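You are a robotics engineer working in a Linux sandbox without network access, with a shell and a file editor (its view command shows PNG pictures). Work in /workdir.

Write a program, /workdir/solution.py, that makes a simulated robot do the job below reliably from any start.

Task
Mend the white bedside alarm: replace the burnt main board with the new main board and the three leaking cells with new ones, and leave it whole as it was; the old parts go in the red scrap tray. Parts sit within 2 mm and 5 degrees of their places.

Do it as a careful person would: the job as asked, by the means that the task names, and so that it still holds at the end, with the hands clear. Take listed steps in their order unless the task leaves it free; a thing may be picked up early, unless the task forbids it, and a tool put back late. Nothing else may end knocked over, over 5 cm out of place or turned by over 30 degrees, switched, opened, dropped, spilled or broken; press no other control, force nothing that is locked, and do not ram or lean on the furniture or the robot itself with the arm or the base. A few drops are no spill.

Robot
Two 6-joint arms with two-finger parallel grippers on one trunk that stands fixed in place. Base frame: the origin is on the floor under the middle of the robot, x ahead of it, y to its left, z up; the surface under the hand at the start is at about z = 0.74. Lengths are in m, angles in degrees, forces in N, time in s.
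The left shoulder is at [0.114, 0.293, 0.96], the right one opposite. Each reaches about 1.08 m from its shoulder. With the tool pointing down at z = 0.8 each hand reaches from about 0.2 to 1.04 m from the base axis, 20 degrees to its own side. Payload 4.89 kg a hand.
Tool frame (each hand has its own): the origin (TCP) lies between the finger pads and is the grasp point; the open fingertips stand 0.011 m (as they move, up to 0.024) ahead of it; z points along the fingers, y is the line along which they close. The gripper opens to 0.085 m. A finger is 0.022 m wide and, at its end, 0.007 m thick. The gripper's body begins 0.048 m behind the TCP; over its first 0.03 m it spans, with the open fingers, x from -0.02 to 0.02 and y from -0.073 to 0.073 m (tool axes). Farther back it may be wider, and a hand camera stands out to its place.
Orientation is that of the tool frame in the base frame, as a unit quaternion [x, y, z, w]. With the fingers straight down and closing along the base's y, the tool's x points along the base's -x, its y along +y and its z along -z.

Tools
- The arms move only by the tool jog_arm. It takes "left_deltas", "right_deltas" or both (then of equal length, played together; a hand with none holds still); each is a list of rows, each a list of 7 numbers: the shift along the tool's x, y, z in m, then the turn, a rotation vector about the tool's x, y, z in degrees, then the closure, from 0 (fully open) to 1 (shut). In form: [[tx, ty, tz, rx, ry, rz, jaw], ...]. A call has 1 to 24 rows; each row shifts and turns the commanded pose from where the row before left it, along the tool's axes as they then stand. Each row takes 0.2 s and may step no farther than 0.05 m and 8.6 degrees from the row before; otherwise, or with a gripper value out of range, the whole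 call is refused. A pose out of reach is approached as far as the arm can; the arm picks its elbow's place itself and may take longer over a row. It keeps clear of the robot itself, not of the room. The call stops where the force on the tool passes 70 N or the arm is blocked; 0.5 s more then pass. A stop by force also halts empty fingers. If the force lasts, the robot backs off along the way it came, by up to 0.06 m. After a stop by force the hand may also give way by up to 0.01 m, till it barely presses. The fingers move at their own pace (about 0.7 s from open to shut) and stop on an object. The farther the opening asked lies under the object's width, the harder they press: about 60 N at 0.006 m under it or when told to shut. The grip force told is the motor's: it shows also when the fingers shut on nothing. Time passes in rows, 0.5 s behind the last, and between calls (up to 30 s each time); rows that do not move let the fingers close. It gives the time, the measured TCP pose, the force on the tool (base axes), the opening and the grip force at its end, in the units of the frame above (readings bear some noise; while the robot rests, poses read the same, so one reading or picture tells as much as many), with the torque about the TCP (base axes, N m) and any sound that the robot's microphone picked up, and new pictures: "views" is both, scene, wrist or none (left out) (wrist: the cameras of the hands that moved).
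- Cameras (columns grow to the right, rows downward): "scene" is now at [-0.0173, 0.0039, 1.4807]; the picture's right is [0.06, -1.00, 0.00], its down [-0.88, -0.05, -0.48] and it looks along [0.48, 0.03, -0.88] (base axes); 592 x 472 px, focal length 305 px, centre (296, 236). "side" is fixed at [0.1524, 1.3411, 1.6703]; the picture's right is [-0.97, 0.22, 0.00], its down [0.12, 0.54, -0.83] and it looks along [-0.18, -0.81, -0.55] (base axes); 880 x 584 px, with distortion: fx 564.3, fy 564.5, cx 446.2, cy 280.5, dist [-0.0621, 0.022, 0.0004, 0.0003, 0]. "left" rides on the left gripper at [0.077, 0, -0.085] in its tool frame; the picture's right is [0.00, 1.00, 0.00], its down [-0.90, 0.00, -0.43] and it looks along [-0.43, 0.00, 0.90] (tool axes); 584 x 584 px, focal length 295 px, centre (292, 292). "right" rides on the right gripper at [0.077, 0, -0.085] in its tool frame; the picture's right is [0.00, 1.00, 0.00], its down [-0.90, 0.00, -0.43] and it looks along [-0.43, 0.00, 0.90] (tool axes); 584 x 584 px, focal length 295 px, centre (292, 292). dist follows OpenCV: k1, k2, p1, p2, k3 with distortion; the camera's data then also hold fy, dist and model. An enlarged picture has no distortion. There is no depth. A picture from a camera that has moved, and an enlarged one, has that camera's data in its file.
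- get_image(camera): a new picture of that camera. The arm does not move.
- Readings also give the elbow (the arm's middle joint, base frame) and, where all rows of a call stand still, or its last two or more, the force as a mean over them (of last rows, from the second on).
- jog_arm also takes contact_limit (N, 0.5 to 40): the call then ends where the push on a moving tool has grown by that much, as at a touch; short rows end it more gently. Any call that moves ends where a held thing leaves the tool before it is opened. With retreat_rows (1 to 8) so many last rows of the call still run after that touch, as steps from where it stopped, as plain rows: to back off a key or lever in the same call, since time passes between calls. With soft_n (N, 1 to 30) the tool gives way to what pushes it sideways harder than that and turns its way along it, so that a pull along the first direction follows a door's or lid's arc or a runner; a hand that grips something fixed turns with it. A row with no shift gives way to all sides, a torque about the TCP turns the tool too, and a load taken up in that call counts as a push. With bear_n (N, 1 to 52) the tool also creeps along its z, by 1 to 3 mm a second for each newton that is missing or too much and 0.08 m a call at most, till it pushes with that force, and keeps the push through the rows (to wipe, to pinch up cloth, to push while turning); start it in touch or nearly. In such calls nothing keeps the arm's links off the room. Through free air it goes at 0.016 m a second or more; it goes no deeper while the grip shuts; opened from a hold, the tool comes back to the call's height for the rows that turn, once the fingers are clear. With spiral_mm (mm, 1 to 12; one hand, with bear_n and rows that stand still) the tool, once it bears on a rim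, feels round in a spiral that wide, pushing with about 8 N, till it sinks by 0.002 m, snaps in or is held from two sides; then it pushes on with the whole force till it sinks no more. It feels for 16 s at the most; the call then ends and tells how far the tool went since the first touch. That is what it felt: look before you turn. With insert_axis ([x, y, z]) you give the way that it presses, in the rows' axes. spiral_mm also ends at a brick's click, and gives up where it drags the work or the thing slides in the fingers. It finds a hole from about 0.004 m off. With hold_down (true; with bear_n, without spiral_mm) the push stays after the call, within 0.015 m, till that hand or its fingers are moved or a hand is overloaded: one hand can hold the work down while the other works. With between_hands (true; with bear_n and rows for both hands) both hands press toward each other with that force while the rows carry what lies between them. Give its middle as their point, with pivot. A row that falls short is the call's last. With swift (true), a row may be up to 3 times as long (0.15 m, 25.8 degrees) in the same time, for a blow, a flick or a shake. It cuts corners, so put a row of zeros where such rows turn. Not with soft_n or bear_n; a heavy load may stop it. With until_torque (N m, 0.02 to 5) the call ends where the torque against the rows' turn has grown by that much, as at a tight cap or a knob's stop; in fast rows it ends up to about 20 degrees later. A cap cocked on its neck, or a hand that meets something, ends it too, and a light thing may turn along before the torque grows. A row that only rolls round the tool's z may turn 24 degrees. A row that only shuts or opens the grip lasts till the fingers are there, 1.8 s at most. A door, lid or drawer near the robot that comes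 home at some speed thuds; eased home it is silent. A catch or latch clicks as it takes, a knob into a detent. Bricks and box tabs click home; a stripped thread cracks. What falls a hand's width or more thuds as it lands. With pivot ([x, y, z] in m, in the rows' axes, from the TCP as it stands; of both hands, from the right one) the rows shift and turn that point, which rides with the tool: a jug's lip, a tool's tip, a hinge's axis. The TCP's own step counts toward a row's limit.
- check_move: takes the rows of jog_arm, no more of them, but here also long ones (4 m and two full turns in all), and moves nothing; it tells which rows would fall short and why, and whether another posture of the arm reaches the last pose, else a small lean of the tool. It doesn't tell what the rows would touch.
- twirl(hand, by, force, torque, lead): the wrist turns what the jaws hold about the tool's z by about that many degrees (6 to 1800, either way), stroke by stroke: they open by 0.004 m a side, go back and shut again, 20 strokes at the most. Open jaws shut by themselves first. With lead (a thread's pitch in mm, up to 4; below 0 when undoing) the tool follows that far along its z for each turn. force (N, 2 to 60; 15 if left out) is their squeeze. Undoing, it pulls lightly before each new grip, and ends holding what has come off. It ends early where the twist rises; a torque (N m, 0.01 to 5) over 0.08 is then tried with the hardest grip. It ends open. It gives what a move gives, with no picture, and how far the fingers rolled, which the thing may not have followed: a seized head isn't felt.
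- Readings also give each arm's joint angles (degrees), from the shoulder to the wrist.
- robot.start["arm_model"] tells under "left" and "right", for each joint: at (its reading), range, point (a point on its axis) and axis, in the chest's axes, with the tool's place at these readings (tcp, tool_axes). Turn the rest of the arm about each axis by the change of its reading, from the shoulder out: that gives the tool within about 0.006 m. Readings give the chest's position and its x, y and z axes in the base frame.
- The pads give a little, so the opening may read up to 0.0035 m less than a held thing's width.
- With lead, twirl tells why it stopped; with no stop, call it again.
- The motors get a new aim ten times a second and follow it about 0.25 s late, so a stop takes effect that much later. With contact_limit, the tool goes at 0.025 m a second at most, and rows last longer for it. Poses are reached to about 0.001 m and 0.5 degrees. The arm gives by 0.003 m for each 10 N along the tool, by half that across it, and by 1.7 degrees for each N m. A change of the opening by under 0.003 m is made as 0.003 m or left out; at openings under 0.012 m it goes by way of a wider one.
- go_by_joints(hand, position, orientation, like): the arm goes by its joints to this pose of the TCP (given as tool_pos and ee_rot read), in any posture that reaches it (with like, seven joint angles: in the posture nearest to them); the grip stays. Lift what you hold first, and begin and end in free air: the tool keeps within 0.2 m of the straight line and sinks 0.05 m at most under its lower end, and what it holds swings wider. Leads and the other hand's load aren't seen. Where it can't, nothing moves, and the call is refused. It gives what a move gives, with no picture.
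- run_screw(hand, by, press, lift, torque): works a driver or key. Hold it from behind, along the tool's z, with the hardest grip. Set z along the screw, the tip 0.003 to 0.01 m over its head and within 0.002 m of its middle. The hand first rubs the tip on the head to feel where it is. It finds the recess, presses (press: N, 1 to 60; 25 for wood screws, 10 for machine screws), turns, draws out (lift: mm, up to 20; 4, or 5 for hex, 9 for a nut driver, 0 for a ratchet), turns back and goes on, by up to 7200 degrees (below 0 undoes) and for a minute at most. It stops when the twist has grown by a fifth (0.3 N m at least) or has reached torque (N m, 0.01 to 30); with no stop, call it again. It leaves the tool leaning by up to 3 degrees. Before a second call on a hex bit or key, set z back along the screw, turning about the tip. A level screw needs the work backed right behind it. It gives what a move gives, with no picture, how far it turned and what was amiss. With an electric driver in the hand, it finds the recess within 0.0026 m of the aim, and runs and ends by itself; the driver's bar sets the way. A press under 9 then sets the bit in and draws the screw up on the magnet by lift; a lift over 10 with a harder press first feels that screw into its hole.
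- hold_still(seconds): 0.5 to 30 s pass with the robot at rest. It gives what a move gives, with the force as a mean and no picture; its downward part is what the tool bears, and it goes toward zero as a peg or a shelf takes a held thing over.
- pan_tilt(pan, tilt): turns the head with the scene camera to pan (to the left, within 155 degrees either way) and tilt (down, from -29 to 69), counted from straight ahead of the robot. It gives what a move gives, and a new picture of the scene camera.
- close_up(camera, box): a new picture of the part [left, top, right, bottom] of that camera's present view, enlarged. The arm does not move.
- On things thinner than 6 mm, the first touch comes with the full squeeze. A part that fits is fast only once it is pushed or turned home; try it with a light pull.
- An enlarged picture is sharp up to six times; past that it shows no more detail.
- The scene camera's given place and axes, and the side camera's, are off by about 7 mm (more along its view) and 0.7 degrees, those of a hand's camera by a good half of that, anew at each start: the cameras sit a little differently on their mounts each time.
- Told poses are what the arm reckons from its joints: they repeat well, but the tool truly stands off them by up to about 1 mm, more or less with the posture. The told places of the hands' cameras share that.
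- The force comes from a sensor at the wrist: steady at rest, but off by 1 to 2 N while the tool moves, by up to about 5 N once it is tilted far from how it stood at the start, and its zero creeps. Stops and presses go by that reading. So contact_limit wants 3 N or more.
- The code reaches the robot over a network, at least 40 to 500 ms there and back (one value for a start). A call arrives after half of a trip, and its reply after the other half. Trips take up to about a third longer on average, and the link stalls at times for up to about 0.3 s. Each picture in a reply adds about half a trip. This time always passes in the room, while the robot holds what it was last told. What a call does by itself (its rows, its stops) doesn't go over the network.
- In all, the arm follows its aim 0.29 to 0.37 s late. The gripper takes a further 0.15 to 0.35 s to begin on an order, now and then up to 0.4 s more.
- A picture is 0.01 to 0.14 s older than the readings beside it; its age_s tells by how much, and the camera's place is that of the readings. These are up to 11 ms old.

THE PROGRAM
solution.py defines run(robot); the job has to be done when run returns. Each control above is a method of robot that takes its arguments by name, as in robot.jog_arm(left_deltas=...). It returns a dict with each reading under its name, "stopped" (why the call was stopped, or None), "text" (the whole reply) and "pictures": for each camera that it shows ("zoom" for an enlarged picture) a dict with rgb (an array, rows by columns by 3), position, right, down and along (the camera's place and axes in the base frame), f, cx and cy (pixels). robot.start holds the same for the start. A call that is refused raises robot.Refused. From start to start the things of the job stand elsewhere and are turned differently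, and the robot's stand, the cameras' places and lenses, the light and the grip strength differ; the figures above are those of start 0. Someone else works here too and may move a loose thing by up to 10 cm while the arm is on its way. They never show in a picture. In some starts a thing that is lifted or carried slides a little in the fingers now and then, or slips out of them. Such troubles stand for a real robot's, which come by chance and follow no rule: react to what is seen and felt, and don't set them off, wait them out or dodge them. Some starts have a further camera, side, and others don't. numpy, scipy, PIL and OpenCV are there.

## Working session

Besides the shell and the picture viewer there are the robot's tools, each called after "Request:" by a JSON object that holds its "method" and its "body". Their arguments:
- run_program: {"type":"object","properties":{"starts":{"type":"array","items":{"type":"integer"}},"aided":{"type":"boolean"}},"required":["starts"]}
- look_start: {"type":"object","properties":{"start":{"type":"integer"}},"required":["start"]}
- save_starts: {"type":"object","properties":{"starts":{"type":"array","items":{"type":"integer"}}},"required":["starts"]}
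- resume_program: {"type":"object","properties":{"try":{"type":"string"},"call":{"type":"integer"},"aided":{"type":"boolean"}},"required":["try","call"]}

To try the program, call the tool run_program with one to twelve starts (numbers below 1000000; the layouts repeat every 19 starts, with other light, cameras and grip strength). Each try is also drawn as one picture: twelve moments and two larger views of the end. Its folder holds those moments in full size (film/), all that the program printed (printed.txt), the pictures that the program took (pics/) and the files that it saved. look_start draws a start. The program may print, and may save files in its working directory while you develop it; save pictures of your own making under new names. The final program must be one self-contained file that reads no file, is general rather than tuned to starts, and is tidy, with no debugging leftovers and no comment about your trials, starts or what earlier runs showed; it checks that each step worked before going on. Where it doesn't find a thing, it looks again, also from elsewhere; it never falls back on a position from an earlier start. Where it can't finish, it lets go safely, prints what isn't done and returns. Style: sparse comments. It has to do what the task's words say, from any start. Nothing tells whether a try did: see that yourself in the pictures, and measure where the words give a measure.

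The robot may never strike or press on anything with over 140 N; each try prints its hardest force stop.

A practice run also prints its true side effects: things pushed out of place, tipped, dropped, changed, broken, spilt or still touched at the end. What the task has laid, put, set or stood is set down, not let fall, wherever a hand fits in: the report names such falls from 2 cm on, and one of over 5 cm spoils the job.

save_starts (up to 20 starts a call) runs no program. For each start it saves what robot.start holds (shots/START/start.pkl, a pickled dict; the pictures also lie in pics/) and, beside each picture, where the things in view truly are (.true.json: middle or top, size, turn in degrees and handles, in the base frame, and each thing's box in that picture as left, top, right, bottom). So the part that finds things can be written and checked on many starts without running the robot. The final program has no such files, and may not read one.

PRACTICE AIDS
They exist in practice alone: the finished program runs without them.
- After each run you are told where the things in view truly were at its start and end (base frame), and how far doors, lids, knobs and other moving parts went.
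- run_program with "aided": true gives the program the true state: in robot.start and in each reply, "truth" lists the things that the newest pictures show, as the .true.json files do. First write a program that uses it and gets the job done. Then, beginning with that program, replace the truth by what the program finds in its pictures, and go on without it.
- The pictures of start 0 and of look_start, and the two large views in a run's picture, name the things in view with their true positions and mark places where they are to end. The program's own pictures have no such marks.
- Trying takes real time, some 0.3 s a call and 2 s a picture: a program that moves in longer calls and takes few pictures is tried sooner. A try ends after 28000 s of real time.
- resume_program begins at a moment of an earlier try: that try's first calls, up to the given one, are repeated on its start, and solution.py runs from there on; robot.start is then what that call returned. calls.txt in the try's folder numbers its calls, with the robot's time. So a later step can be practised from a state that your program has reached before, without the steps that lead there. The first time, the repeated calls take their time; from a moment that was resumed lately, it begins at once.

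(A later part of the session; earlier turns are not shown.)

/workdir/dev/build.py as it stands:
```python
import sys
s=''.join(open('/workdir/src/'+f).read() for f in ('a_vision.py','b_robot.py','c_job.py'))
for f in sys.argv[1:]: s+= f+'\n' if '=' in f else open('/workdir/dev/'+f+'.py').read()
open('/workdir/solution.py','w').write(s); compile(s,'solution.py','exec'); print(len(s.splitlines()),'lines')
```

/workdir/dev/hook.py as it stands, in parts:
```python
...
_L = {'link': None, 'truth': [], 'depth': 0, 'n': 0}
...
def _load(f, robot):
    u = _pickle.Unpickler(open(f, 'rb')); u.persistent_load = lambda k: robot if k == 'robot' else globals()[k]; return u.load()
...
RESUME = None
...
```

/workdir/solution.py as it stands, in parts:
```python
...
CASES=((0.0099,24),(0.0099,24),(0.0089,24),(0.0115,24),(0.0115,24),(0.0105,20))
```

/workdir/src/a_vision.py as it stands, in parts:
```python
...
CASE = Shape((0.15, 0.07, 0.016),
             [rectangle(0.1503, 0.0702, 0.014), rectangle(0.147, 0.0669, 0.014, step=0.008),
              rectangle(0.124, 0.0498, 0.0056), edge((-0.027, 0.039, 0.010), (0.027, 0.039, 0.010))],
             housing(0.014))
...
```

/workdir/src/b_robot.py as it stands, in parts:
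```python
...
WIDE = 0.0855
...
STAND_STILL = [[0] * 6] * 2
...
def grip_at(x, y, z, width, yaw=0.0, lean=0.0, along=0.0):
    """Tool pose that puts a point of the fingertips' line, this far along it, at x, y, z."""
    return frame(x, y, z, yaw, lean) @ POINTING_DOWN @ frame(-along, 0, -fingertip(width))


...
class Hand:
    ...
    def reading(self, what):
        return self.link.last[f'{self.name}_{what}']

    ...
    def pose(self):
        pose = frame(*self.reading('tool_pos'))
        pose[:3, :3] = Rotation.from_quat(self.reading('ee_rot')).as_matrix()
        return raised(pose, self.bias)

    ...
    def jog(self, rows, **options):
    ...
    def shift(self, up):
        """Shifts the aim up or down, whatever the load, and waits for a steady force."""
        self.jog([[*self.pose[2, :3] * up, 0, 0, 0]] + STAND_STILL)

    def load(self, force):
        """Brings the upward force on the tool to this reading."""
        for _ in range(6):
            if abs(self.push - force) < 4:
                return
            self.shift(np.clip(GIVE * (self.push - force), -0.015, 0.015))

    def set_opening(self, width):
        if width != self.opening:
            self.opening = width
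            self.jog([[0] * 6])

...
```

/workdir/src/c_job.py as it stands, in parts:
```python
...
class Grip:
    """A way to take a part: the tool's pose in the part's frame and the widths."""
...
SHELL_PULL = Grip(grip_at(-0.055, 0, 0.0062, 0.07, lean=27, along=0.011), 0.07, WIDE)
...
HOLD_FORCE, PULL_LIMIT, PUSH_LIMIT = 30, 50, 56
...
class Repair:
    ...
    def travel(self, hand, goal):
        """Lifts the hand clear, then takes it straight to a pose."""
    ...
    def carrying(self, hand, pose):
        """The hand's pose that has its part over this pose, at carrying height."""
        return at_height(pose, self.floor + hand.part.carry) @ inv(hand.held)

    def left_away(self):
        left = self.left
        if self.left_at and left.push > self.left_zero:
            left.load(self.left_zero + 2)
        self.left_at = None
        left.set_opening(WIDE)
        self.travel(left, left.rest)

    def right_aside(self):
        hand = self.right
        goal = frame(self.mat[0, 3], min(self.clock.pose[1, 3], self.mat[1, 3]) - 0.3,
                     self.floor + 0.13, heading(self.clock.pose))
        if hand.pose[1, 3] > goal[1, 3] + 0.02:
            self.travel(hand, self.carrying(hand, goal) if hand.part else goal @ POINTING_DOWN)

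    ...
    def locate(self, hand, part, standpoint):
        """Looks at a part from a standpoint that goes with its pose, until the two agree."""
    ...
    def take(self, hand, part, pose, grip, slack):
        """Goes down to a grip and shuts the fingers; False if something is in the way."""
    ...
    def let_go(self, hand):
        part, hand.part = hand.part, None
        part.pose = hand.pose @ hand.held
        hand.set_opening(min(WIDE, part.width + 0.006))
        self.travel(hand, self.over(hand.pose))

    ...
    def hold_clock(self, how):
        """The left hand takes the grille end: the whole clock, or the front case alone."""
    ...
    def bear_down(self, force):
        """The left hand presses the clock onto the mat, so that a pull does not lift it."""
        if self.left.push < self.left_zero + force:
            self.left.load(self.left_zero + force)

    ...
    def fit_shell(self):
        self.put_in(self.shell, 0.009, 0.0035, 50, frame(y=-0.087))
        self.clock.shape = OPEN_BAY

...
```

```bash
cd /workdir; cat src/a_vision.py
```

```text
"""Mends the bedside alarm: new main board, new cells, old parts into the scrap tray.

The left hand holds the clock, the right hand does the work. Every part is measured by
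fitting its edges to a hand-camera picture just before it is gripped or put in.
Lengths are in metres and angles in degrees; poses are 4 x 4 matrices in the base frame.
"""
import copy
import itertools
from functools import partial

import cv2
import numpy as np
from numpy.linalg import inv, norm
from scipy.spatial.transform import Rotation


# Geometry

def frame(x=0.0, y=0.0, z=0.0, yaw=0.0, pitch=0.0, roll=0.0):
    pose = np.eye(4)
    pose[:3, :3] = Rotation.from_euler('ZYX', [yaw, pitch, roll], degrees=True).as_matrix()
    pose[:3, 3] = x, y, z
    return pose


def nudge(step):
    """Pose of a shift and a rotation vector in radians."""
    pose = np.eye(4)
    pose[:3, :3] = cv2.Rodrigues(np.array(step[3:], float))[0]
    pose[:3, 3] = step[:3]
    return pose


def apply(pose, points):
    return np.asarray(points, float) @ pose[:3, :3].T + pose[:3, 3]


def wrap(angle):
    return (angle + 180) % 360 - 180


def heading(pose):
    return np.degrees(np.arctan2(pose[1, 0], pose[0, 0]))


def apart(a, b):
    """Distance and angle between two poses."""
    turn = Rotation.from_matrix(a[:3, :3].T @ b[:3, :3]).magnitude()
    return norm(a[:3, 3] - b[:3, 3]), np.degrees(turn)


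def raised(pose, by):
    return frame(z=by) @ pose


def at_height(pose, z):
    return raised(pose, z - pose[2, 3])


def levelled(pose):
    return frame(*pose[:3, 3], heading(pose))


def depth(pose, box, points):
    """How far inside a box points lie, seen from above; below 0 outside it."""
    local = apply(inv(levelled(pose)), points)[..., :2]
    return np.minimum(local - box[0, :2], box[1, :2] - local).min(-1)


def lattice(xs, ys, zs=(0.0,)):
    return np.array(list(itertools.product(xs, ys, zs)), float)


def patch(x0, x1, y0, y1, z=0.0, step=0.005):
    return lattice(np.linspace(x0, x1, int((x1 - x0) / step) + 2),
                   np.linspace(y0, y1, int((y1 - y0) / step) + 2), [z])


# Shapes. An edge sample is a row of point, tangent and the side it is seen from.

def edge(a, b, seen_from=(0, 0, 1), step=0.004):
    a, b = np.array(a, float), np.array(b, float)
    count = max(1, int(norm(b - a) / step))
    points = a + np.outer((np.arange(count) + 0.5) / count, b - a)
    return np.hstack([points, np.tile([*(b - a) / norm(b - a), *seen_from], (count, 1))])


def rectangle(length, width, z, x=0.0, y=0.0, corner=0.001, walls=False, step=0.004):
    """Edges of a level rectangle; with walls, each is seen only from outside its wall."""
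    a, b, sides = length / 2, width / 2, []
    for s in (-1, 1):
        sides.append(edge((x - a + corner, y + s * b, z), (x + a - corner, y + s * b, z),
                          (0, s, 0) if walls else (0, 0, 1), step))
        sides.append(edge((x + s * a, y - b + corner, z), (x + s * a, y + b - corner, z),
                          (s, 0, 0) if walls else (0, 0, 1), step))
    return np.vstack(sides)


def placed(pose, samples):
    turn = pose[:3, :3].T
    return np.hstack([apply(pose, samples[:, :3]), samples[:, 3:6] @ turn, samples[:, 6:] @ turn])


def border(length, width, z, step=0.01):
    return rectangle(length, width, z, step=step)[:, :3]


class Shape:
    """A part's edges and colours in its own frame, whose origin is under its middle."""

    def __init__(self, size, edges, colours):
        self.box = np.array([[-0.5, -0.5, 0], [0.5, 0.5, 1]]) * size
        self.samples = np.vstack(edges)
        self.colours = colours

    def edges(self, eye):
        sight = eye - self.samples[:, :3]
        facing = np.sum(sight * self.samples[:, 6:], 1) / norm(sight, axis=1)
        return self.samples[facing > 0.08]


class Cylinder:
    """A cell, with the origin in its middle and x pointing to its minus end."""

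    RADIUS, MINUS, BAND, PLUS = 0.00525, 0.0211, -0.0102, -0.0213

    def __init__(self, colours):
        self.box = np.array([[-1], [1]]) * [0.02225, self.RADIUS, self.RADIUS]
        self.colours = colours

    def edges(self, eye):
        middle = np.arctan2(eye[2], eye[1])
        half = np.arccos(min(1.0, self.RADIUS / norm(eye[1:])))
        out = []
        for angle in (middle - half, middle + half):
            y, z = self.RADIUS * np.cos(angle), self.RADIUS * np.sin(angle)
            out.append(edge((self.PLUS + 0.001, y, z), (self.MINUS - 0.001, y, z), step=0.0025))
        for x, count in ((self.MINUS, 5), (self.BAND, 7), (self.PLUS, 3)):
            for angle in middle + np.linspace(-0.6, 0.6, count):
                c, s = np.cos(angle), np.sin(angle)
                out.append([[x, self.RADIUS * c, self.RADIUS * s, 0, -s, c, 0, c, s]])
        return np.vstack(out)


# The clock lies on its face; its x runs from the grille to the far end, its y to the snooze bar.
SHELL_SEAT = frame(z=0.010)
LID_SEAT = frame(0.014, 0, 0.026)
BOARD_SEAT = frame(-0.0224, 0, 0.011)
CELL_SEATS = [frame(x, -0.0005, 0.033, yaw=-90) for x in (0.038, 0.014, -0.010)]
MAT_THICKNESS = 0.011

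SHELL_EDGES = np.vstack(
    [rectangle(0.15, 0.07, 0.016)]
    + [edge((x, -0.014, 0.016), (x, 0.014, 0.016), step=0.009)
       for slot in range(6) for x in -0.06125 + 0.00436 * slot + np.array([-0.001, 0.001])])
MARK_EDGES = np.vstack(
    [edge((x - 0.003, y, 0.016), (x + 0.003, y, 0.016), step=0.003)
     for x in (0.038, 0.014, -0.010) for y in (-0.00985, -0.00855)])
LID_EDGES = np.vstack([rectangle(0.075, 0.055, 0.015), rectangle(0.075, 0.055, 0, walls=True)])
CASE_FOOT = rectangle(0.15, 0.07, 0, walls=True, step=0.008)
BUZZER = frame(0.002, 0.002, 0.0105)
BOARD_EDGES = np.vstack(
    [rectangle(0.046, 0.034, 0.0016, corner=0.002, step=0.0025),
     rectangle(0.046, 0.034, 0, corner=0.002, walls=True),
     rectangle(0.022, 0.004, 0.004, y=-0.013, step=0.003)]
    + [placed(BUZZER @ frame(yaw=yaw), edge((0.006, -0.001, 0), (0.006, 0.001, 0)))
       for yaw in range(0, 360, 20)])
BOARD_PATCH = border(0.040, 0.028, 0.0016, 0.005)


def housing(z):
    return [('plain', border(0.142, 0.062, z)), ('ground', border(0.17, 0.09, 0))]


CLOSED_CLOCK = Shape((0.15, 0.07, 0.041), [placed(SHELL_SEAT, SHELL_EDGES), CASE_FOOT,
                                           placed(LID_SEAT, LID_EDGES)], housing(0.026))
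OPEN_BAY = Shape((0.15, 0.07, 0.038), [placed(SHELL_SEAT, SHELL_EDGES), CASE_FOOT], housing(0.026))
CASE = Shape((0.15, 0.07, 0.016),
             [rectangle(0.1503, 0.0702, 0.014), rectangle(0.147, 0.0669, 0.014, step=0.008),
              rectangle(0.124, 0.0498, 0.0056), edge((-0.027, 0.039, 0.010), (0.027, 0.039, 0.010))],
             housing(0.014))
SHELL = Shape((0.15, 0.07, 0.016), [SHELL_EDGES, MARK_EDGES], housing(0.016))
LID = Shape((0.075, 0.055, 0.015), [LID_EDGES],
            [('plain', border(0.065, 0.045, 0.015)), ('ground', border(0.095, 0.075, 0))])
NEW_BOARD = Shape((0.046, 0.034, 0.010), [BOARD_EDGES], [('green', BOARD_PATCH)])
OLD_BOARD = Shape((0.046, 0.034, 0.010), [BOARD_EDGES], [('dull', BOARD_PATCH)])
NEW_CELL = Cylinder([('blue', patch(-0.008, 0.019, -0.003, 0.003, 0, 0.004)),
                     ('pale', patch(-0.019, -0.014, -0.002, 0.002, 0, 0.002))])
OLD_CELL = Cylinder([('warm', patch(-0.008, -0.003, -0.002, 0.002, 0.004, 0.002)),
                     ('dull', patch(-0.02, -0.012, -0.003, 0.003, 0.004, 0.002))])
TRAY = Shape((0.17, 0.12, 0.026), [rectangle(0.17, 0.12, 0.024, corner=0.012, step=0.008)],
             [('red', border(0.16, 0.11, 0.024)), ('ground', border(0.19, 0.14, 0.024))])
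MAT = Shape((0.64, 0.32, 0), [rectangle(0.638, 0.318, 0, step=0.02)],
            [('mat', border(0.62, 0.30, 0, 0.03)), ('plain', border(0.66, 0.34, 0, 0.03))])


# Pictures

MAT_TINT = np.array([-0.31, 0.14])
CONTRAST = np.array([[1 / 3, 1 / 3, 1 / 3], [1, 0, -1], [-0.5, 1, -0.5]], np.float32).T


def tint(rgb):
    """Red and blue against green, in logarithms."""
    logs = np.log(rgb + 8)
    return logs[..., [0, 2]] - logs[..., 1:2]


def colour_shares(tints):
    """How far each pixel is of each colour, from 0 to 1."""
    def ramp(value, low, high):
        return np.clip((value - low) / (high - low), 0, 1)

    r, b = tints[..., 0], tints[..., 1]
    blue = ramp(b, 0.28, 0.48) * ramp(-r, -0.2, 0)
    green = ramp(-r, 0.02, 0.15) * ramp(-b, 0.05, 0.2)
    red = ramp(r, 0.25, 0.45)
    cool = ramp(b - r, 0.18, 0.34)
    return {'blue': blue, 'green': green, 'red': red,
            'mat': cool * (1 - blue) * (1 - green),
            'plain': (1 - cool) * (1 - red) * (1 - green),
            'pale': 1 - cool,
            'ground': (1 - red) * (0.7 + 0.3 * cool),
            'dull': (1 - cool) * (1 - red),
            'warm': ramp(r - b, 0.2, 0.45)}


class View:
    """A picture with its camera's pose and the boxes that may hide things in it."""

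    def __init__(self, picture, blinds=()):
        self.pose = np.eye(4)
        axes = np.array([picture['right'], picture['down'], picture['along']]).T
        self.pose[:3, :3] = Rotation.from_matrix(axes).as_matrix()
        self.pose[:3, 3] = picture['position']
        self.f = picture['f']
        self.centre = np.array([picture['cx'], picture['cy']]) - 0.5
        self.rgb = cv2.GaussianBlur(picture['rgb'].astype(np.float32), (0, 0), 0.9)
        self.blinds = list(blinds)
        tints = tint(self.rgb[::6, ::6]).reshape(-1, 2)
        on_mat = np.abs(tints[:, 1] - tints[:, 0] - 0.52) < 0.3
        self.cast = np.median(tints[on_mat], 0) - MAT_TINT if on_mat.mean() > 0.08 else np.zeros(2)

    def remounted(self, mount):
        other = copy.copy(self)
        other.pose = self.pose @ mount
        return other

    def without(self, blinds):
        other = copy.copy(self)
        other.blinds = self.blinds + blinds
        return other

    def pixels(self, points, mount=np.eye(4)):
        local = apply(inv(self.pose @ mount), points)
        scale = self.f / np.maximum(local[..., 2], 1e-3)
        return self.centre + local[..., :2] * scale[..., None], scale

    def shows(self, points):
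        pixels = self.pixels(points)[0]
        shown = np.all((pixels > 2) & (pixels < np.array(self.rgb.shape[1::-1]) - 3), -1)
        for pose, (low, high) in self.blinds:
            into = inv(pose)
            eye = apply(into, self.pose[:3, 3])
            ray = apply(into, points) - eye + 1e-9
            a, b = (low - eye) / ray, (high - eye) / ray
            enter, leave = np.minimum(a, b).max(-1), np.maximum(a, b).min(-1)
            shown &= (enter > leave) | (enter > 1) | (leave < 0)
        return shown

    def window(self, points):
        """The part of the picture that holds these points, as left, top, right, bottom."""
        pixels, size = self.pixels(points)[0], np.array(self.rgb.shape[1::-1])
        low = np.clip(pixels.min(0), 0, size - 50)
        return [int(v) for v in (*low, *np.clip(pixels.max(0), low + 50, size))]

    def sample(self, pixels, blur=0.0):
        rgb = cv2.GaussianBlur(self.rgb, (0, 0), blur) if blur > 0.7 else self.rgb
        return cv2.remap(rgb, pixels.astype(np.float32), None, cv2.INTER_LINEAR,
                         borderMode=cv2.BORDER_REPLICATE)


def find_edges(view, samples, reach):
    """For each sample: the nearby image edge as a pixel and a normal, and its strength."""
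    pixels, scale = view.pixels(samples[:, :3])
    along = view.pixels(samples[:, :3] + 0.0012 * samples[:, 3:6])[0] - pixels
    normal = along[:, ::-1] * [1, -1] / (norm(along, axis=1)[:, None] + 1e-9)
    span = max(2, int(np.ceil(reach * np.median(scale))))
    offsets = np.arange(-span - 2, span + 3)
    line = pixels[:, None] + offsets[:, None] * normal[:, None]
    profile = np.mean([view.sample(line + t * along[:, None]) for t in np.linspace(-1, 1, 5)], 0)
    slope = norm((profile[:, 2:] - profile[:, :-2]) @ CONTRAST, axis=2)
    slope /= profile.mean((1, 2))[:, None] + 15
    before, middle, after = slope[:, :-2], slope[:, 1:-1], slope[:, 2:]
    peaks = np.where((middle >= before) & (middle > after), middle, 0)
    best = np.argmax(np.sqrt(peaks) * np.exp(-(offsets[2:-2] / span) ** 2), 1)
    pick = np.arange(len(best)), best
    bend = np.maximum(2 * middle[pick] - before[pick] - after[pick], 1e-6)
    shift = best - span + np.clip(0.5 * (after[pick] - before[pick]) / bend, -0.5, 0.5)
    return pixels + shift[:, None] * normal, normal, peaks[pick]


def spread(x=0.0, y=0.0, z=0.0, roll=0.0, pitch=0.0, yaw=0.0):
    return np.array([x, y, z, *np.radians([roll, pitch, yaw])])


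LEVEL = spread(x=0.02, y=0.02, yaw=10)


def fit(shape, views, pose, free=LEVEL, free_mount=spread(), reach=0.003):
    """Fits a shape to pictures. Gives its pose, the share of its visible edges that were
    found (those along it count as much as those across), and the correction of the mount."""
    sigma = np.concatenate([free, free_mount])
    loose = np.flatnonzero(sigma)
    state, share = np.zeros(12), 0.0
    for window in np.geomspace(reach, 0.0008, 6):
        now, mount = pose @ nudge(state[:6]), nudge(state[6:])
        found = []
        for view in views:
            seen = view.remounted(mount)
            samples = shape.edges(apply(inv(now), seen.pose[:3, 3]))
            samples = samples[seen.shows(apply(now, samples[:, :3]))]
            if len(samples) >= 8:
                found.append((view, samples, *find_edges(seen, placed(now, samples), window)))
        if not found:
            return pose, 0.0, np.eye(4)

        def misses(values):
            part, camera, out = pose @ nudge(values[:6]), nudge(values[6:]), []
            for view, samples, target, normal, _ in found:
                pixels, scale = view.pixels(apply(part, samples[:, :3]), camera)
                out.append(np.sum((pixels - target) * normal, 1) / scale)
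            return np.concatenate(out)

        trust = np.clip(np.concatenate([f[4] for f in found]) / 0.06, 0, 1) ** 2
        miss = misses(state)
        slopes = np.array([(misses(state + 1e-5 * np.eye(12)[i]) - miss) / 1e-5 for i in loose]).T
        step = np.zeros(len(loose))
        for scale in (window / 2, window / 3, window / 4, window / 4):
            weight = trust / (1 + ((miss + slopes @ step) / scale) ** 2) ** 2 / 0.0003 ** 2
            prior = sigma[loose] ** -2
            step = -np.linalg.solve(slopes.T * weight @ slopes + np.diag(prior),
                                    slopes.T * weight @ miss + prior * state[loose])
        state[loose] += step
        hits = (np.abs(miss + slopes @ step) < 0.0005) & (trust > 0.3)
        along = np.concatenate([np.abs(f[1][:, 3]) > 0.5 for f in found])
        share = np.mean([hits[group].sum() / max(group.sum(), 6) for group in (along, ~along)])
    return pose @ nudge(state[:6]), share, nudge(state[6:])


def best_fit(shape, views, guesses, *free, **options):
    """The pose and share of the best fit from several guesses; the first wins a tie."""
    return max((fit(shape, views, guess, *free, **options)[:2] for guess in guesses), key=lambda f: f[1])


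def fit_in_fingers(shape, view, pose):
    """Fits a held part's height in the fingers; gives how far it has sunk and the share found."""
    samples = shape.edges(apply(inv(pose), view.pose[:3, 3]))
    samples = samples[view.shows(apply(pose, samples[:, :3]))]
    shown = Shape((0, 0, 0), [samples], ())
    fits = [fit(shown, [view], raised(pose, z), spread(z=0.005), reach=0.0012) for z in np.arange(-4, 2) * 0.002]
    best, share, _ = max(fits, key=lambda f: np.sqrt(find_edges(view, placed(f[0], samples), 0.0002)[2]).sum())
    return pose[2, 3] - best[2, 3], share


class Plan:
    """The pictures redrawn from straight above, for one height."""

    def __init__(self, views, xs, ys, z):
        points = np.dstack([*np.meshgrid(xs, ys, indexing='ij'), np.full((len(xs), len(ys)), z)])
        self.known = np.zeros(points.shape[:2], bool)
        rgb = np.zeros(points.shape, np.float32)
        tints = np.zeros((*self.known.shape, 2), np.float32)
        for view in views:
            pixels, scale = view.pixels(points)
            fresh = view.shows(points) & ~self.known
            if fresh.any():
                rgb[fresh] = view.sample(pixels, 0.4 * (xs[1] - xs[0]) * np.median(scale[fresh]))[fresh]
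                tints[fresh] = tint(rgb[fresh]) - view.cast
                self.known |= fresh
        self.colours = colour_shares(tints)
        self.grey = rgb.mean(2).astype(np.uint8)
        dx, dy = np.gradient(rgb @ CONTRAST, axis=(0, 1))
        power = np.sum(dx * dx + dy * dy, 2) + (0.04 * (rgb.mean(2) + 15)) ** 2
        self.grain = np.sum(dx * dx - dy * dy, 2) / power, np.sum(2 * dx * dy, 2) / power
        self.known = cv2.erode(self.known.astype(np.uint8), np.ones((3, 3))) > 0
        self.layers = {}

    def obstacles(self):
        """Where the mat is covered, or darker than around, with a margin of two cells."""
        dark = self.grey + 8.0 < 0.75 * (cv2.medianBlur(self.grey, 15) + 8.0)
        return cv2.dilate((dark | (self.layer('mat') < 0.5)).astype(np.uint8), np.ones((5, 5))) > 0

    def layer(self, key):
        """Evidence for a colour, or for edges whose normal lies at key * 10 degrees."""
        if key not in self.layers:
            if isinstance(key, str):
                values = self.colours[key]
            else:
                angle = np.radians(20 * key)
                values = np.maximum(self.grain[0] * np.cos(angle) + self.grain[1] * np.sin(angle), 0)
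            self.layers[key] = np.where(self.known, values, 0.4).astype(np.float32)
        return self.layers[key]


def search(shape, views, guess, radius, turn=180):
    """The best level pose of a shape within a radius and a turn of a guess, and its score."""
    extent = norm(shape.box[1, :2])
    cell = np.clip(radius / 60, 0.0008, max(0.0016, extent / 40))
    pad, half = int(1.5 * extent / cell) + 3, int(radius / cell)
    ticks = np.arange(-half - pad, half + pad + 1) * cell
    xs, ys, side = guess[0, 3] + ticks, guess[1, 3] + ticks, 2 * half + 1
    plans = {}

    def evidence(points, keys):
        total = np.zeros((side, side), np.float32)
        for (x, y, z), key in zip(points, keys):
            level = round(z / 0.002)
            if level not in plans:
                plans[level] = Plan(views, xs, ys, guess[2, 3] + 0.002 * level)
            i, j = pad + round(x / cell), pad + round(y / cell)
            total += plans[level].layer(key)[i:i + side, j:j + side]
        return total / len(points)

    samples = shape.edges(np.array([0, 0, 10.0]))
    samples = samples[np.linspace(0, len(samples) - 1, min(90, len(samples))).astype(int)]
    step = np.degrees(1.5 * cell / extent)
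    best = 0.0, guess
    for yaw in heading(guess) + np.linspace(-turn, turn, 2 * int(turn / step) + 3):
        turned = placed(frame(yaw=yaw), samples)
        normals = np.degrees(np.arctan2(turned[:, 3], -turned[:, 4]))
        score = evidence(turned[:, :3], np.round(normals / 10).astype(int) % 18)
        for name, points in shape.colours:
            score *= evidence(apply(frame(yaw=yaw), points), [name] * len(points))
        i, j = np.unravel_index(np.argmax(score), score.shape)
        if score[i, j] > best[0]:
            best = score[i, j], frame(xs[pad + i], ys[pad + j], guess[2, 3], yaw)
    return best[1], best[0]


def shows_plus_signs(views, pose):
    """Whether a new cell at this pose has its red crosses on a white band at its plus end."""
    band = np.array([[x, Cylinder.RADIUS * np.sin(a), Cylinder.RADIUS * np.cos(a)]
                     for x in np.linspace(-0.0195, -0.012, 12) for a in np.linspace(-0.8, 0.8, 14)])
    tints = np.vstack([tint(view.sample(view.pixels(apply(pose, band))[0][None])[0]) - view.cast
                       for view in views])
    redness = tints[:, 0] - np.maximum(tints[:, 1], 0)
    return np.percentile(redness, 95) > 0.25 > np.percentile(redness, 25)
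```

```bash
cd /workdir; cat runs/033_start35/printed.txt; grep -n "STEP\|!" runs/032_start35/log.txt | head -60; sed -n '/STEP 5/,/STEP 6/p' runs/032_start35/log.txt | cut -c1-220; cat dev/x8.py; cat dev/sum.py
```

```text
0.0099 24 [-17, 13, 0, 150, 160, 66, -98] 0.7709 F0.8 | 0.7708 F7.3 w0.0698  | 0.7705 F9.2 w0.0698  | 0.7702 F7.3 w0.0698  | 0.7701 F46.6 w0.0698  | 0.7701 F21.8 w0.0698 
0.0099 24 [-18, 13, 0, 150, 160, 66, -99] 0.7717 F0.3 | 0.7717 F2.6 w0.0698  | 0.7715 F11.2 w0.0698  | 0.7711 F17.6 w0.0698  | 0.7705 F24.6 w0.0698  | 0.7703 F29.2 w0.0698 
0.0089 24 [-18, 13, 0, 150, 159, 67, -99] 0.7705 F1.1 | 0.7704 F8.7 w0.0698  | 0.7701 F6.7 w0.0698  after the stop); the co | 0.7702 F48.7 w0.0698  | 0.7706 F0.1 w0.0698  after the stop); the co | 0.7705 F3.6 w0.0698 
0.0115 24 [-19, 12, 0, 151, 159, 66, -100] 0.7723 F0.2 | 0.7722 F2.2 w0.0698  | 0.7719 F13.8 w0.0698  | 0.7717 F18.6 w0.0698  | 0.7725 F3.7 w0.0590  after the stop); the co | 0.7728 F12.3 w0.0587 
0.0115 24 [-17, 13, 0, 148, 156, 67, -103] 0.7726 F0.5 | 0.7726 F2.2 w0.0698  | 0.7721 F19.8 w0.0698  | 0.7724 F21.8 w0.0598  | 0.7723 F27.1 w0.0601  | 0.7722 F33.3 w0.0601 
0.0105 20 [-15, 14, 0, 145, 154, 70, -103] 0.7730 F0.7 | 0.7730 F10.6 w0.0698  | 0.7728 F20.1 w0.0698  | 0.7725 F16.8 w0.0698  | 0.7719 F21.9 w0.0698  | 0.7716 F28.6 w0.0698 
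1:   0    0.0  STEP 0 find the parts
12:  11   35.1     !  stopped in row 9 (right hand): TOUCH
19:  28   73.8     !  stopped in row 9 (left hand): TOUCH
23:  40   98.3  STEP 1 take off the lid
34:  50  120.4    !  stopped in row 4 (right hand): TOUCH
53:  69  168.3    ! ['heard: pop'] 
58:  76  189.9    !  stopped in row 14 (right hand): TOUCH
60:  79  195.3  STEP 2 scrap old cell 1
77:  94  234.4    ! ['heard: pop'] 
82:  99  248.3    !  stopped in row 12 (right hand): TOUCH
84: 102  254.3  STEP 3 scrap old cell 2
95: 110  275.1    ! ['heard: pop'] 
100: 115  289.4    !  stopped in row 13 (right hand): TOUCH
102: 118  294.7  STEP 4 scrap old cell 3
113: 128  318.1    ! ['heard: pop'] 
118: 133  331.8    !  stopped in row 12 (right hand): TOUCH
120: 136  337.9  STEP 5 take off the back shell
130: 150  373.0    !  stopped in row 1 (left hand): the force on the tool passed its limit at 70 N (the readings are from after the stop)
132: 151  374.3    !  stopped in row 3 (left hand): the force on the tool passed its limit at 83 N (the readings are from after the stop)
143: 160  394.8     ! ['heard: pop'] 
150: 168  416.3    !  stopped in row 12 (right hand): TOUCH
152: 171  422.3  STEP 6 scrap the burnt board
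177: 193  473.1    ! ['heard: pop'] 
182: 198  484.6    !  stopped in row 10 (right hand): TOUCH
184: 201  490.6  STEP 7 fit the new board
201: 217  526.6     !  stopped in row 5 (right hand): TOUCH
207: 222  535.0     ! ['heard: snap'] 
214: 229  547.1  STEP 8 fit the back shell
231: 244  575.8     !  stopped in row 5 (right hand): TOUCH
238: 250  585.9     ! ['heard: snap'] 
245: 257  598.1  STEP 9 fit new cell 1
252: 264  612.8     !  stopped in row 16 (right hand): TOUCH
259: 269  627.8     !  stopped in row 14 (right hand): TOUCH
276: 288  663.0     !  stopped in row 4 (right hand): TOUCH
279: 290  666.3     ! ['heard: snap'] 
282: 293  671.5  STEP 10 fit new cell 2
299: 307  697.4     !  stopped in row 4 (right hand): TOUCH
303: 310  702.4     ! ['heard: snap'] 
308: 315  710.9  STEP 11 fit new cell 3
325: 329  737.7     !  stopped in row 4 (right hand): TOUCH
330: 333  744.3     ! ['heard: snap'] 
335: 338  752.9  STEP 12 fit the lid
352: 355  786.1     !  stopped in row 6 (right hand): TOUCH
356: 358  791.0     ! ['heard: snap'] 
361: 363  800.0  STEP 13 check the clock
376: 376  824.1     !  stopped in row 4 (right hand): TOUCH
378: 378  828.5  STEP 14 check the tray
 136  337.9  STEP 5 take off the back shell
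 136  337.9  > pull_out back shell pinch
 136  337.9   > hold_clock pinch
 142  355.0     search OPEN_BAY r 0.015 (0.4262 0.1994 0.7505 y-80.0 p0.0) 0.91
 142  355.0     fit OPEN_BAY (0.4262 0.1997 0.7505 y-80.2 p-0.0) 0.95/0.69 ~ clock front case [0.429, 0.198, 0.759] -81.0 0
 142  355.0    = spot left clock True
 144  362.8    = lower gap 0.0 side [-0.1 -0.5] left (0.4111 0.2862 0.7717 y99.8 p23.9) F[-0.7, -0.7, 1.0] w0.0853
 147  367.9    = settle off [ 0.1 -0.7 -0.3] 0.26
 148  369.8    = squeeze True left (0.4111 0.2861 0.7709 y99.6 p23.9) F[-3.1, 1.6, 5.6] w0.0698
 149  371.6   = shift -5.5 z0.7706 F[3.9, -1.0, 8.0]
 150  373.0    !  stopped in row 1 (left hand): the force on the tool passed its limit at 70 N (the readings are from after the stop)
 150  373.0   = shift -4.9 z0.7705 F[1.5, 0.0, 0.6]
 151  374.3    !  stopped in row 3 (left hand): the force on the tool passed its limit at 83 N (the readings are from after the stop)
 151  374.3   = shift -6.6 z0.7710 F[-1.4, 0.3, 0.3]
 152  376.0   = shift -6.7 z0.7702 F[2.6, -2.2, 18.0]
 153  377.7   = shift -2.6 z0.7701 F[-9.3, 0.6, 31.9]
 156  383.2    search OPEN_BAY r 0.015 (0.4286 0.1997 0.7505 y-80.2 p0.0) 0.44
 156  383.2    fit OPEN_BAY (0.4285 0.2001 0.7505 y-80.8 p-0.0) 1.00/0.53 ~ clock front case [0.43, 0.2, 0.759] -81.0 0
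 156  383.2   = spot right clock True
 157  388.9   = lower gap 0.0 side [0.1 0.4] right (0.4194 0.2570 0.7858 y-80.8 p27.0) F[-0.4, -0.7, 0.5] w0.0853
 157  388.9   = settle off [ 0.1  0.4 -0.6] 0.05
 158  390.7   = squeeze True right (0.4194 0.2568 0.7863 y-80.8 p27.0) F[1.2, -1.3, 1.5] w0.0698
 158  390.7   > pull
 160  394.8     ! ['heard: pop'] 
 160  394.8    = shift 3.0 z0.7979 F[-0.2, -0.2, -0.4]
 160  394.8   = pull True left (0.4134 0.2880 0.7701 y99.8 p23.3) F[-4.9, 2.3, 38.5] w0.0698 | right (0.4198 0.2568 0.7979 y-80.8 p27.0) F[-0.2, -0.2, -0.4] w0.0698
 162  398.2  = shift 8.0 z0.7702 F[-2.3, 3.8, 13.8]
 163  399.9  = shift 2.9 z0.7713 F[-1.0, -0.6, -0.1]
 166  407.9  > transfer right back shell
 166  407.9   = free_place (0.5510 0.1558 0.7505 y-80.8 p0.0)
 168  416.3    !  stopped in row 12 (right hand): TOUCH
 168  416.3   = lower gap 12.6 side [0.6 0.4] right (0.5424 0.2129 0.7769 y-80.8 p27.0) F[0.6, 0.2, 0.8] w0.0698
 171  422.3  STEP 6 scrap the burnt board
def run(robot):
    repair, k0, _L['n'] = _load(RESUME, robot); _L['link'] = repair.link; repair.link.last = robot.start
    global PINCH
    r = repair; hand = r.right
    for over in OVERS:
        PINCH = grip_at(-0.075 + over, 0, 0.0099, 0.07, yaw=180, lean=24, along=-0.011)
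        r.hold_clock('pinch'); r.left.shift(-HOLD_PRELOAD)
        hand.set_opening(WIDE)
        r.locate(hand, r.clock, lambda pose: r.over(pose @ r.shell.seat @ SHELL_PULL.pose))
        r.shell.pose = r.clock.pose @ r.shell.seat
        r.take(hand, r.shell, r.shell.pose @ SHELL_PULL.pose, SHELL_PULL, 0.002)
        r.link.heard = ''; fs = []
        while 'pop' not in r.link.heard and hand.push > -55 and len(fs) < 20:
            hand.shift(0.002); fs.append(hand.push)
        print(over, 'pop' in r.link.heard, fs, r.left.width, r.left.reading('gripper_force'), r.left.push)
        r.travel(hand, r.carrying(hand, hand.pose @ hand.held))
        r.left_away(); r.clock.shape = CASE; r.shell.fitted = False
        r.fit_shell(); r.right_aside()
import sys,glob,re
for d in sorted(glob.glob('/workdir/runs/'+sys.argv[1]+'*'),key=lambda d:int(d.split('start')[-1])):
    L=[l.rstrip() for f in ('/log.txt','/printed.txt') if glob.glob(d+f) for l in open(d+f) if l.strip()]
    print('==',d.split('/')[-1],'|',' | '.join(l[:150] for l in L if not re.match(r' *\d+ +\d+\.\d',l)))
    step=''
    for l in L:
        if 'STEP' in l: step=l.split()[3]
        if re.search(r'EXC|SLID|> find|> dropped|False|passed its limit|left the tool|blocked|transfer \w+ clock|transfer left|transfer right new',l): print('   s'+step,re.sub(' +',' ',l)[:int(sys.argv[2]) if len(sys.argv)>2 else 150])
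```

```bash
cd /workdir; cat > dev/x10.py <<'EOF'
def run(robot):
    repair, k0, _L['n'] = _load(RESUME, robot); _L['link'] = repair.link; repair.link.last = robot.start
    global PINCH
    r = repair; hand = r.right; left = r.left
    for over, z, lean in CASES:
        PINCH = grip_at(-0.075 + over, 0, z, 0.07, yaw=180, lean=lean, along=-0.011)
        r.hold_clock('pinch'); z0 = left.pose[2, 3]; r.bear_down(HOLD_FORCE); z1 = left.pose[2, 3]; f1 = left.reading('force'); w1 = left.width
        hand.set_opening(WIDE)
        r.locate(hand, r.clock, lambda pose: r.over(pose @ r.shell.seat @ SHELL_PULL.pose))
        r.shell.pose = r.clock.pose @ r.shell.seat
        ok = r.take(hand, r.shell, r.shell.pose @ SHELL_PULL.pose, SHELL_PULL, 0.002)
        r.link.heard = ''; fs = []
        while ok and 'pop' not in r.link.heard and hand.push > -52 and len(fs) < 20:
            r.bear_down(8 - hand.push); hand.shift(0.002); fs.append(hand.push)
        print(over, z, lean, ok, 'pop' in r.link.heard, fs[-3:], 'z %.4f %.4f %.4f' % (z0, z1, left.pose[2, 3]), f1, left.reading('force'), w1, left.width)
        if 'pop' not in r.link.heard:
            if ok: hand.load(0); r.let_go(hand)
            r.right_aside(); r.left_away(); continue
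        r.travel(hand, r.carrying(hand, hand.pose @ hand.held))
        r.left_away(); r.clock.shape = CASE; r.shell.fitted = False
        r.fit_shell(); r.right_aside()
EOF
python3 dev/build.py hook x10 "RESUME='/workdir/runs/032_start35/ck05.pkl'" "CASES=[(0.005,0.0102,18),(0.005,0.0102,15),(0.007,0.0102,18),(0.009,0.0102,18),(0.012,0.0102,18),(0.005,0.009,15),(0.005,0.0102,18),(0.005,0.0102,20)]"
```

```text
1622 lines
```

Request:
{"method": "resume_program", "body": {"try": "032_start35", "call": 136, "aided": true}}

```text
start 35: the program ran to its end; ended at 1038 s after 326 calls; force stops 3, the hardest at 131 N; side effects: none; picture: runs/034_start35/film.png
truly, at the start (base frame, m): clock front case middle [0.429, 0.196, 0.759], turned -60.0 degrees; new main board middle [0.39, 0.033, 0.764], turned -90.0 degrees; clock back shell middle [0.427, 0.195, 0.775], turned -60.0 degrees; new cell middle [0.3, -0.118, 0.754], turned 81.0 degrees; new cell middle [0.334, -0.053, 0.756], turned -164.0 degrees; new cell middle [0.41, -0.147, 0.756], turned -140.0 degrees; battery bay lid middle [0.434, 0.183, 0.785], turned -60.0 degrees; red scrap tray top [0.54, -0.032, 0.755], turned -90.0 degrees; scrap tray middle [0.54, -0.032, 0.764], turned -90.0 degrees; project board middle [0.465, 0.173, 0.75], turned -90.0 degrees; leaflet middle [0.848, 0.131, 0.873], turned -76.0 degrees; teal t-shirt middle [0.644, 0.687, 0.776], its own corners (two of the hem, then the upper outer ends) [[0.589, 0.642, 0.741], [0.626, 0.758, 0.741], [0.567, 0.687, 0.744], [0.668, 0.607, 0.741]], the middle of its top edge [0.603, 0.607, 0.762], 14% lying open
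truly, at the end (base frame, m): clock front case middle [0.431, 0.21, 0.759], turned -82.0 degrees; new main board middle [0.391, 0.033, 0.764], turned -90.0 degrees; clock back shell middle [0.429, 0.21, 0.775], turned -82.0 degrees; new cell middle [0.296, -0.118, 0.753], turned 79.0 degrees; new cell middle [0.335, -0.053, 0.756], turned -164.0 degrees; new cell middle [0.411, -0.147, 0.756], turned -140.0 degrees; battery bay lid middle [0.534, 0.331, 0.758], turned -82.0 degrees; leaking cell middle [0.541, -0.031, 0.76], turned 90.0 degrees; leaking cell middle [0.542, -0.002, 0.76], turned 90.0 degrees; leaking cell middle [0.543, 0.027, 0.76], turned 89.0 degrees; red scrap tray top [0.541, -0.031, 0.755], turned -90.0 degrees; scrap tray middle [0.541, -0.031, 0.764], turned -90.0 degrees; project board middle [0.466, 0.173, 0.75], turned -90.0 degrees; banana plug middle [0.466, -0.452, 0.746], turned 0.0 degrees; banana plug middle [0.424, -0.452, 0.746], turned 0.0 degrees; banana plug middle [0.504, -0.452, 0.746], turned 0.0 degrees
0.005 0.0102 18 True True [-15.8, -21.0, -0.2] z 0.7735 0.7727 0.7702 [-5.0, -1.7, 28.2] [-2.8, 2.2, 26.6] 0.0698 0.0698
0.005 0.0102 15 False False [] z 0.7740 0.7733 0.7717 [-5.8, -0.7, 27.9] [-5.2, 2.8, 13.4] 0.0698 0.0698
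0.007 0.0102 18 True True [-16.0, -22.5, -1.7] z 0.7735 0.7724 0.7698 [-4.6, -1.7, 29.3] [-5.1, -1.7, 35.0] 0.0698 0.0698
0.009 0.0102 18 False False [] z 0.7733 0.7727 0.7719 [-4.5, -2.0, 29.1] [-0.3, 0.3, 1.2] 0.0698 0.0698
0.012 0.0102 18 False False [] z 0.7731 0.7715 0.7698 [-4.7, -0.2, 32.6] [-0.1, 0.2, 2.3] 0.0698 0.0698
0.005 0.009 15 False False [] z 0.7728 0.7717 0.7710 [-4.3, -0.7, 28.4] [0.6, 0.2, 0.6] 0.0698 0.0698
0.005 0.0102 18 True True [-16.2, -22.5, 0.4] z 0.7729 0.7722 0.7701 [-5.3, -0.2, 30.2] [0.9, 0.2, 1.1] 0.0698 0.0698
0.005 0.0102 20 True True [-15.4, -21.2, -0.1] z 0.7723 0.7714 0.7700 [-4.5, -1.7, 28.4] [-2.4, -0.8, 40.7] 0.0698 0.0698
```

```bash
cd /workdir; grep -n "!\|hold_clock\|EXC\|gap" runs/034_start35/log.txt | cut -c1-200 | head -90
```

```text
1: 136  337.9  > hold_clock pinch
5: 144  362.4   = lower gap 0.0 side [-0.2 -0.6] left (0.4114 0.2834 0.7741 y100.0 p18.1) F[-0.4, -0.7, 0.5] w0.0853
14: 153  381.7  = lower gap 0.0 side [-0.1  0.6] right (0.4176 0.2555 0.7863 y-80.8 p26.8) F[-0.3, -0.4, 0.1] w0.0853
22: 160  394.5   ! ['heard: pop'] 
30: 168  417.2     !  stopped in row 12 (right hand): TOUCH
31: 168  417.2    = lower gap 13.2 side [0.1 0.2] right (0.5596 0.2487 0.7784 y-80.9 p26.9) F[0.4, -1.3, 1.0] w0.0698
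37: 177  435.2    = lower gap 0.0 side [0.3 0.8] right (0.5693 0.1912 0.7739 y-80.7 p0.1) F[0.7, -0.1, 0.3] w0.0850
47: 186  451.7    = lower gap 0.0 side [0.  0.2] right (0.4267 0.1982 0.7851 y-80.7 p0.0) F[0.4, 0.3, 2.3] w0.0698
52: 191  460.0     ! ['heard: snap'] 
59: 199  475.6  > hold_clock pinch
63: 203  486.6   = lower gap 0.0 side [0.5 0.8] left (0.4115 0.2854 0.7753 y100.3 p15.2) F[0.2, -0.1, 0.6] w0.0853
71: 212  505.1   !  stopped in row 12 (right hand): TOUCH (hand on the other arm)
72: 212  505.1  = lower gap 16.4 side [-0.8  0.8] right (0.4172 0.2571 0.8028 y-80.6 p27.0) F[0.8, -1.1, 0.8] w0.0850
73: 218  520.2  > hold_clock pinch
77: 222  531.4   = lower gap 0.0 side [-0.2 -0.4] left (0.4113 0.2832 0.7743 y99.8 p18.0) F[-0.3, -0.2, 0.5] w0.0853
86: 230  549.1  = lower gap 0.0 side [ 0.3 -0.9] right (0.4176 0.2559 0.7871 y-80.5 p27.2) F[0.5, -0.3, 1.0] w0.0850
96: 240  565.9   ! ['heard: pop'] stopped in row 3 (left hand): the force on the tool passed its limit at 86 N (the readings are from after the stop)
109: 253  595.9     !  stopped in row 12 (right hand): TOUCH
110: 253  595.9    = lower gap 12.2 side [0.1 0.2] right (0.5418 0.2120 0.7763 y-80.7 p26.6) F[0.0, -0.4, 1.5] w0.0698
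116: 262  613.5    = lower gap 0.0 side [ 0.4 -0.1] right (0.5512 0.1551 0.7743 y-81.0 p0.1) F[0.1, 0.3, -0.1] w0.0850
126: 270  628.6     !  stopped in row 5 (right hand): TOUCH
127: 270  628.6    = lower gap 1.6 side [0.3 0.5] right (0.4276 0.2018 0.7857 y-81.0 p0.0) F[-0.4, 0.2, 0.1] w0.0698
133: 276  638.4     ! ['heard: snap'] 
139: 283  652.5  > hold_clock pinch
143: 287  663.6   = lower gap 0.0 side [-0.8  0.2] left (0.4123 0.2850 0.7740 y99.7 p18.0) F[0.2, -0.3, 1.2] w0.0850
151: 295  681.0   !  stopped in row 15 (right hand): TOUCH (hand on the other arm)
152: 295  681.0  = lower gap 4.2 side [ 0.8 -0.2] right (0.4198 0.2598 0.7906 y-80.5 p27.1) F[1.0, -0.6, 0.9] w0.0850
153: 301  696.4  > hold_clock pinch
157: 305  707.4   = lower gap 0.0 side [ 0.3 -0.3] left (0.4143 0.2820 0.7736 y99.7 p17.9) F[0.0, 0.0, 0.9] w0.0853
166: 315  727.5   !  stopped in row 13 (right hand): TOUCH (hand on the other arm)
167: 315  727.5  = lower gap 15.1 side [0. 0.] right (0.4197 0.2610 0.8015 y-80.7 p27.2) F[0.5, -1.0, 0.9] w0.0850
168: 321  742.5  > hold_clock pinch
172: 325  753.7   = lower gap 0.0 side [-0.1 -0.1] left (0.4133 0.2895 0.7735 y99.8 p14.9) F[-0.4, -0.6, 0.4] w0.0853
181: 333  770.3   !  stopped in row 12 (right hand): TOUCH (hand on the other arm)
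182: 333  770.3  = lower gap 14.7 side [ 0.3 -0.2] right (0.4199 0.2611 0.8011 y-81.1 p27.0) F[0.5, -0.9, 0.0] w0.0850
183: 339  785.1  > hold_clock pinch
187: 343  796.2   = lower gap 0.0 side [ 0.4 -0.5] left (0.4140 0.2901 0.7727 y99.6 p17.9) F[-0.3, 0.1, 0.9] w0.0853
195: 349  810.6  = lower gap 0.0 side [ 0.3 -1.1] right (0.4203 0.2608 0.7864 y-81.2 p27.0) F[0.1, 0.0, 0.4] w0.0850
203: 357  824.0   ! ['heard: pop'] stopped in row 3 (left hand): the force on the tool passed its limit at 131 N (the readings are from after the stop)
209: 363  842.9     !  stopped in row 11 (right hand): TOUCH
210: 363  842.9    = lower gap 13.4 side [0.2 0.3] right (0.5425 0.2122 0.7784 y-81.2 p27.3) F[0.4, -0.4, 0.8] w0.0698
216: 372  860.7    = lower gap 0.0 side [0.1 0.5] right (0.5510 0.1564 0.7740 y-81.4 p0.1) F[1.1, 0.7, 0.1] w0.0850
226: 380  875.8    = lower gap 0.0 side [0.1 0. ] right (0.4299 0.2071 0.7852 y-81.9 p0.1) F[0.4, 0.3, 2.6] w0.0698
231: 385  884.2     ! ['heard: snap'] 
238: 393  899.5  > hold_clock pinch
242: 397  910.5   = lower gap 0.0 side [-0.2  0.1] left (0.4160 0.2933 0.7740 y98.9 p19.9) F[0.1, -0.3, 1.1] w0.0850
251: 406  929.7  = lower gap 0.0 side [ 0.4 -0.1] right (0.4225 0.2638 0.7862 y-81.7 p27.0) F[0.4, -0.6, 0.4] w0.0850
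253: 407  930.9   !  stopped in row 1 (left hand): the force on the tool passed its limit at 101 N (the readings are from after the stop)
268: 421  954.5   ! ['heard: pop'] 
278: 431  980.5     !  stopped in row 12 (right hand): TOUCH
279: 431  980.5    = lower gap 12.7 side [-0.6 -0.2] right (0.5422 0.2118 0.7771 y-81.8 p27.0) F[0.6, -0.1, 1.6] w0.0698
285: 440  998.3    = lower gap 0.0 side [-0.4  0.3] right (0.5493 0.1569 0.7740 y-81.8 p0.1) F[0.3, 0.3, 0.6] w0.0850
295: 449 1014.6    = lower gap 0.0 side [ 0.2 -0.1] right (0.4292 0.2094 0.7850 y-81.9 p-0.4) F[0.1, 0.1, 3.1] w0.0698
300: 454 1023.0     ! ['heard: snap'] 
```

```bash
cd /workdir; cat > dev/x10.py <<'EOF'
def run(robot):
    repair, k0, _L['n'] = _load(RESUME, robot); _L['link'] = repair.link; repair.link.last = robot.start
    global PINCH
    r = repair; hand = r.right; left = r.left
    for over, z, lean, rlean in CASES:
        PINCH = grip_at(-0.075 + over, 0, z, 0.07, yaw=180, lean=lean, along=-0.011)
        SP = Grip(grip_at(-0.055, 0, 0.0062, 0.07, lean=rlean, along=0.011), 0.07, WIDE)
        r.hold_clock('pinch'); z0 = left.pose[2, 3]
        hand.set_opening(WIDE)
        r.locate(hand, r.clock, lambda pose: r.over(pose @ r.shell.seat @ SP.pose))
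        r.shell.pose = r.clock.pose @ r.shell.seat
        ok = r.take(hand, r.shell, r.shell.pose @ SP.pose, SP, 0.002)
        r.link.heard = ''; fs = ['%.4f' % z0, '%.4f L%.0f' % (left.pose[2, 3], left.push)]
        while ok and 'pop' not in r.link.heard and hand.push > -52 and len(fs) < 20:
            jaw = 1 - left.opening / WIDE
            st = hand.jog([[*hand.pose[2, :3] * 0.003, 0, 0, 0]] + STAND_STILL, left_deltas=[[*map(float, q), jaw] for q in [[*left.pose[2, :3] * -0.003, 0, 0, 0]] + STAND_STILL])
            fs.append('%.4f L%.0f R%.0f%s' % (left.pose[2, 3], left.push, hand.push, ' STOP' + st[-50:-40] if st else ''))
        left.load(r.left_zero + 3); fs.append('%.4f L%.0f' % (left.pose[2, 3], left.push))
        print(over, z, lean, rlean, ok, 'pop' in r.link.heard, ' | '.join(fs), left.width)
        if 'pop' not in r.link.heard:
            if ok: hand.load(0); r.let_go(hand)
            r.right_aside(); r.left_away(); continue
        r.travel(hand, r.carrying(hand, hand.pose @ hand.held))
        r.left_away(); r.clock.shape = CASE; r.shell.fitted = False
        r.fit_shell(); r.right_aside()
EOF
python3 dev/build.py hook x10 "RESUME='/workdir/runs/032_start35/ck05.pkl'" "CASES=[(0.006,0.0102,18,32),(0.006,0.0102,16,33),(0.006,0.0115,18,32),(0.009,0.0115,18,34),(0.012,0.012,20,35),(0.006,0.0102,18,32),(0.006,0.011,20,30)]"
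```

```text
1626 lines
```

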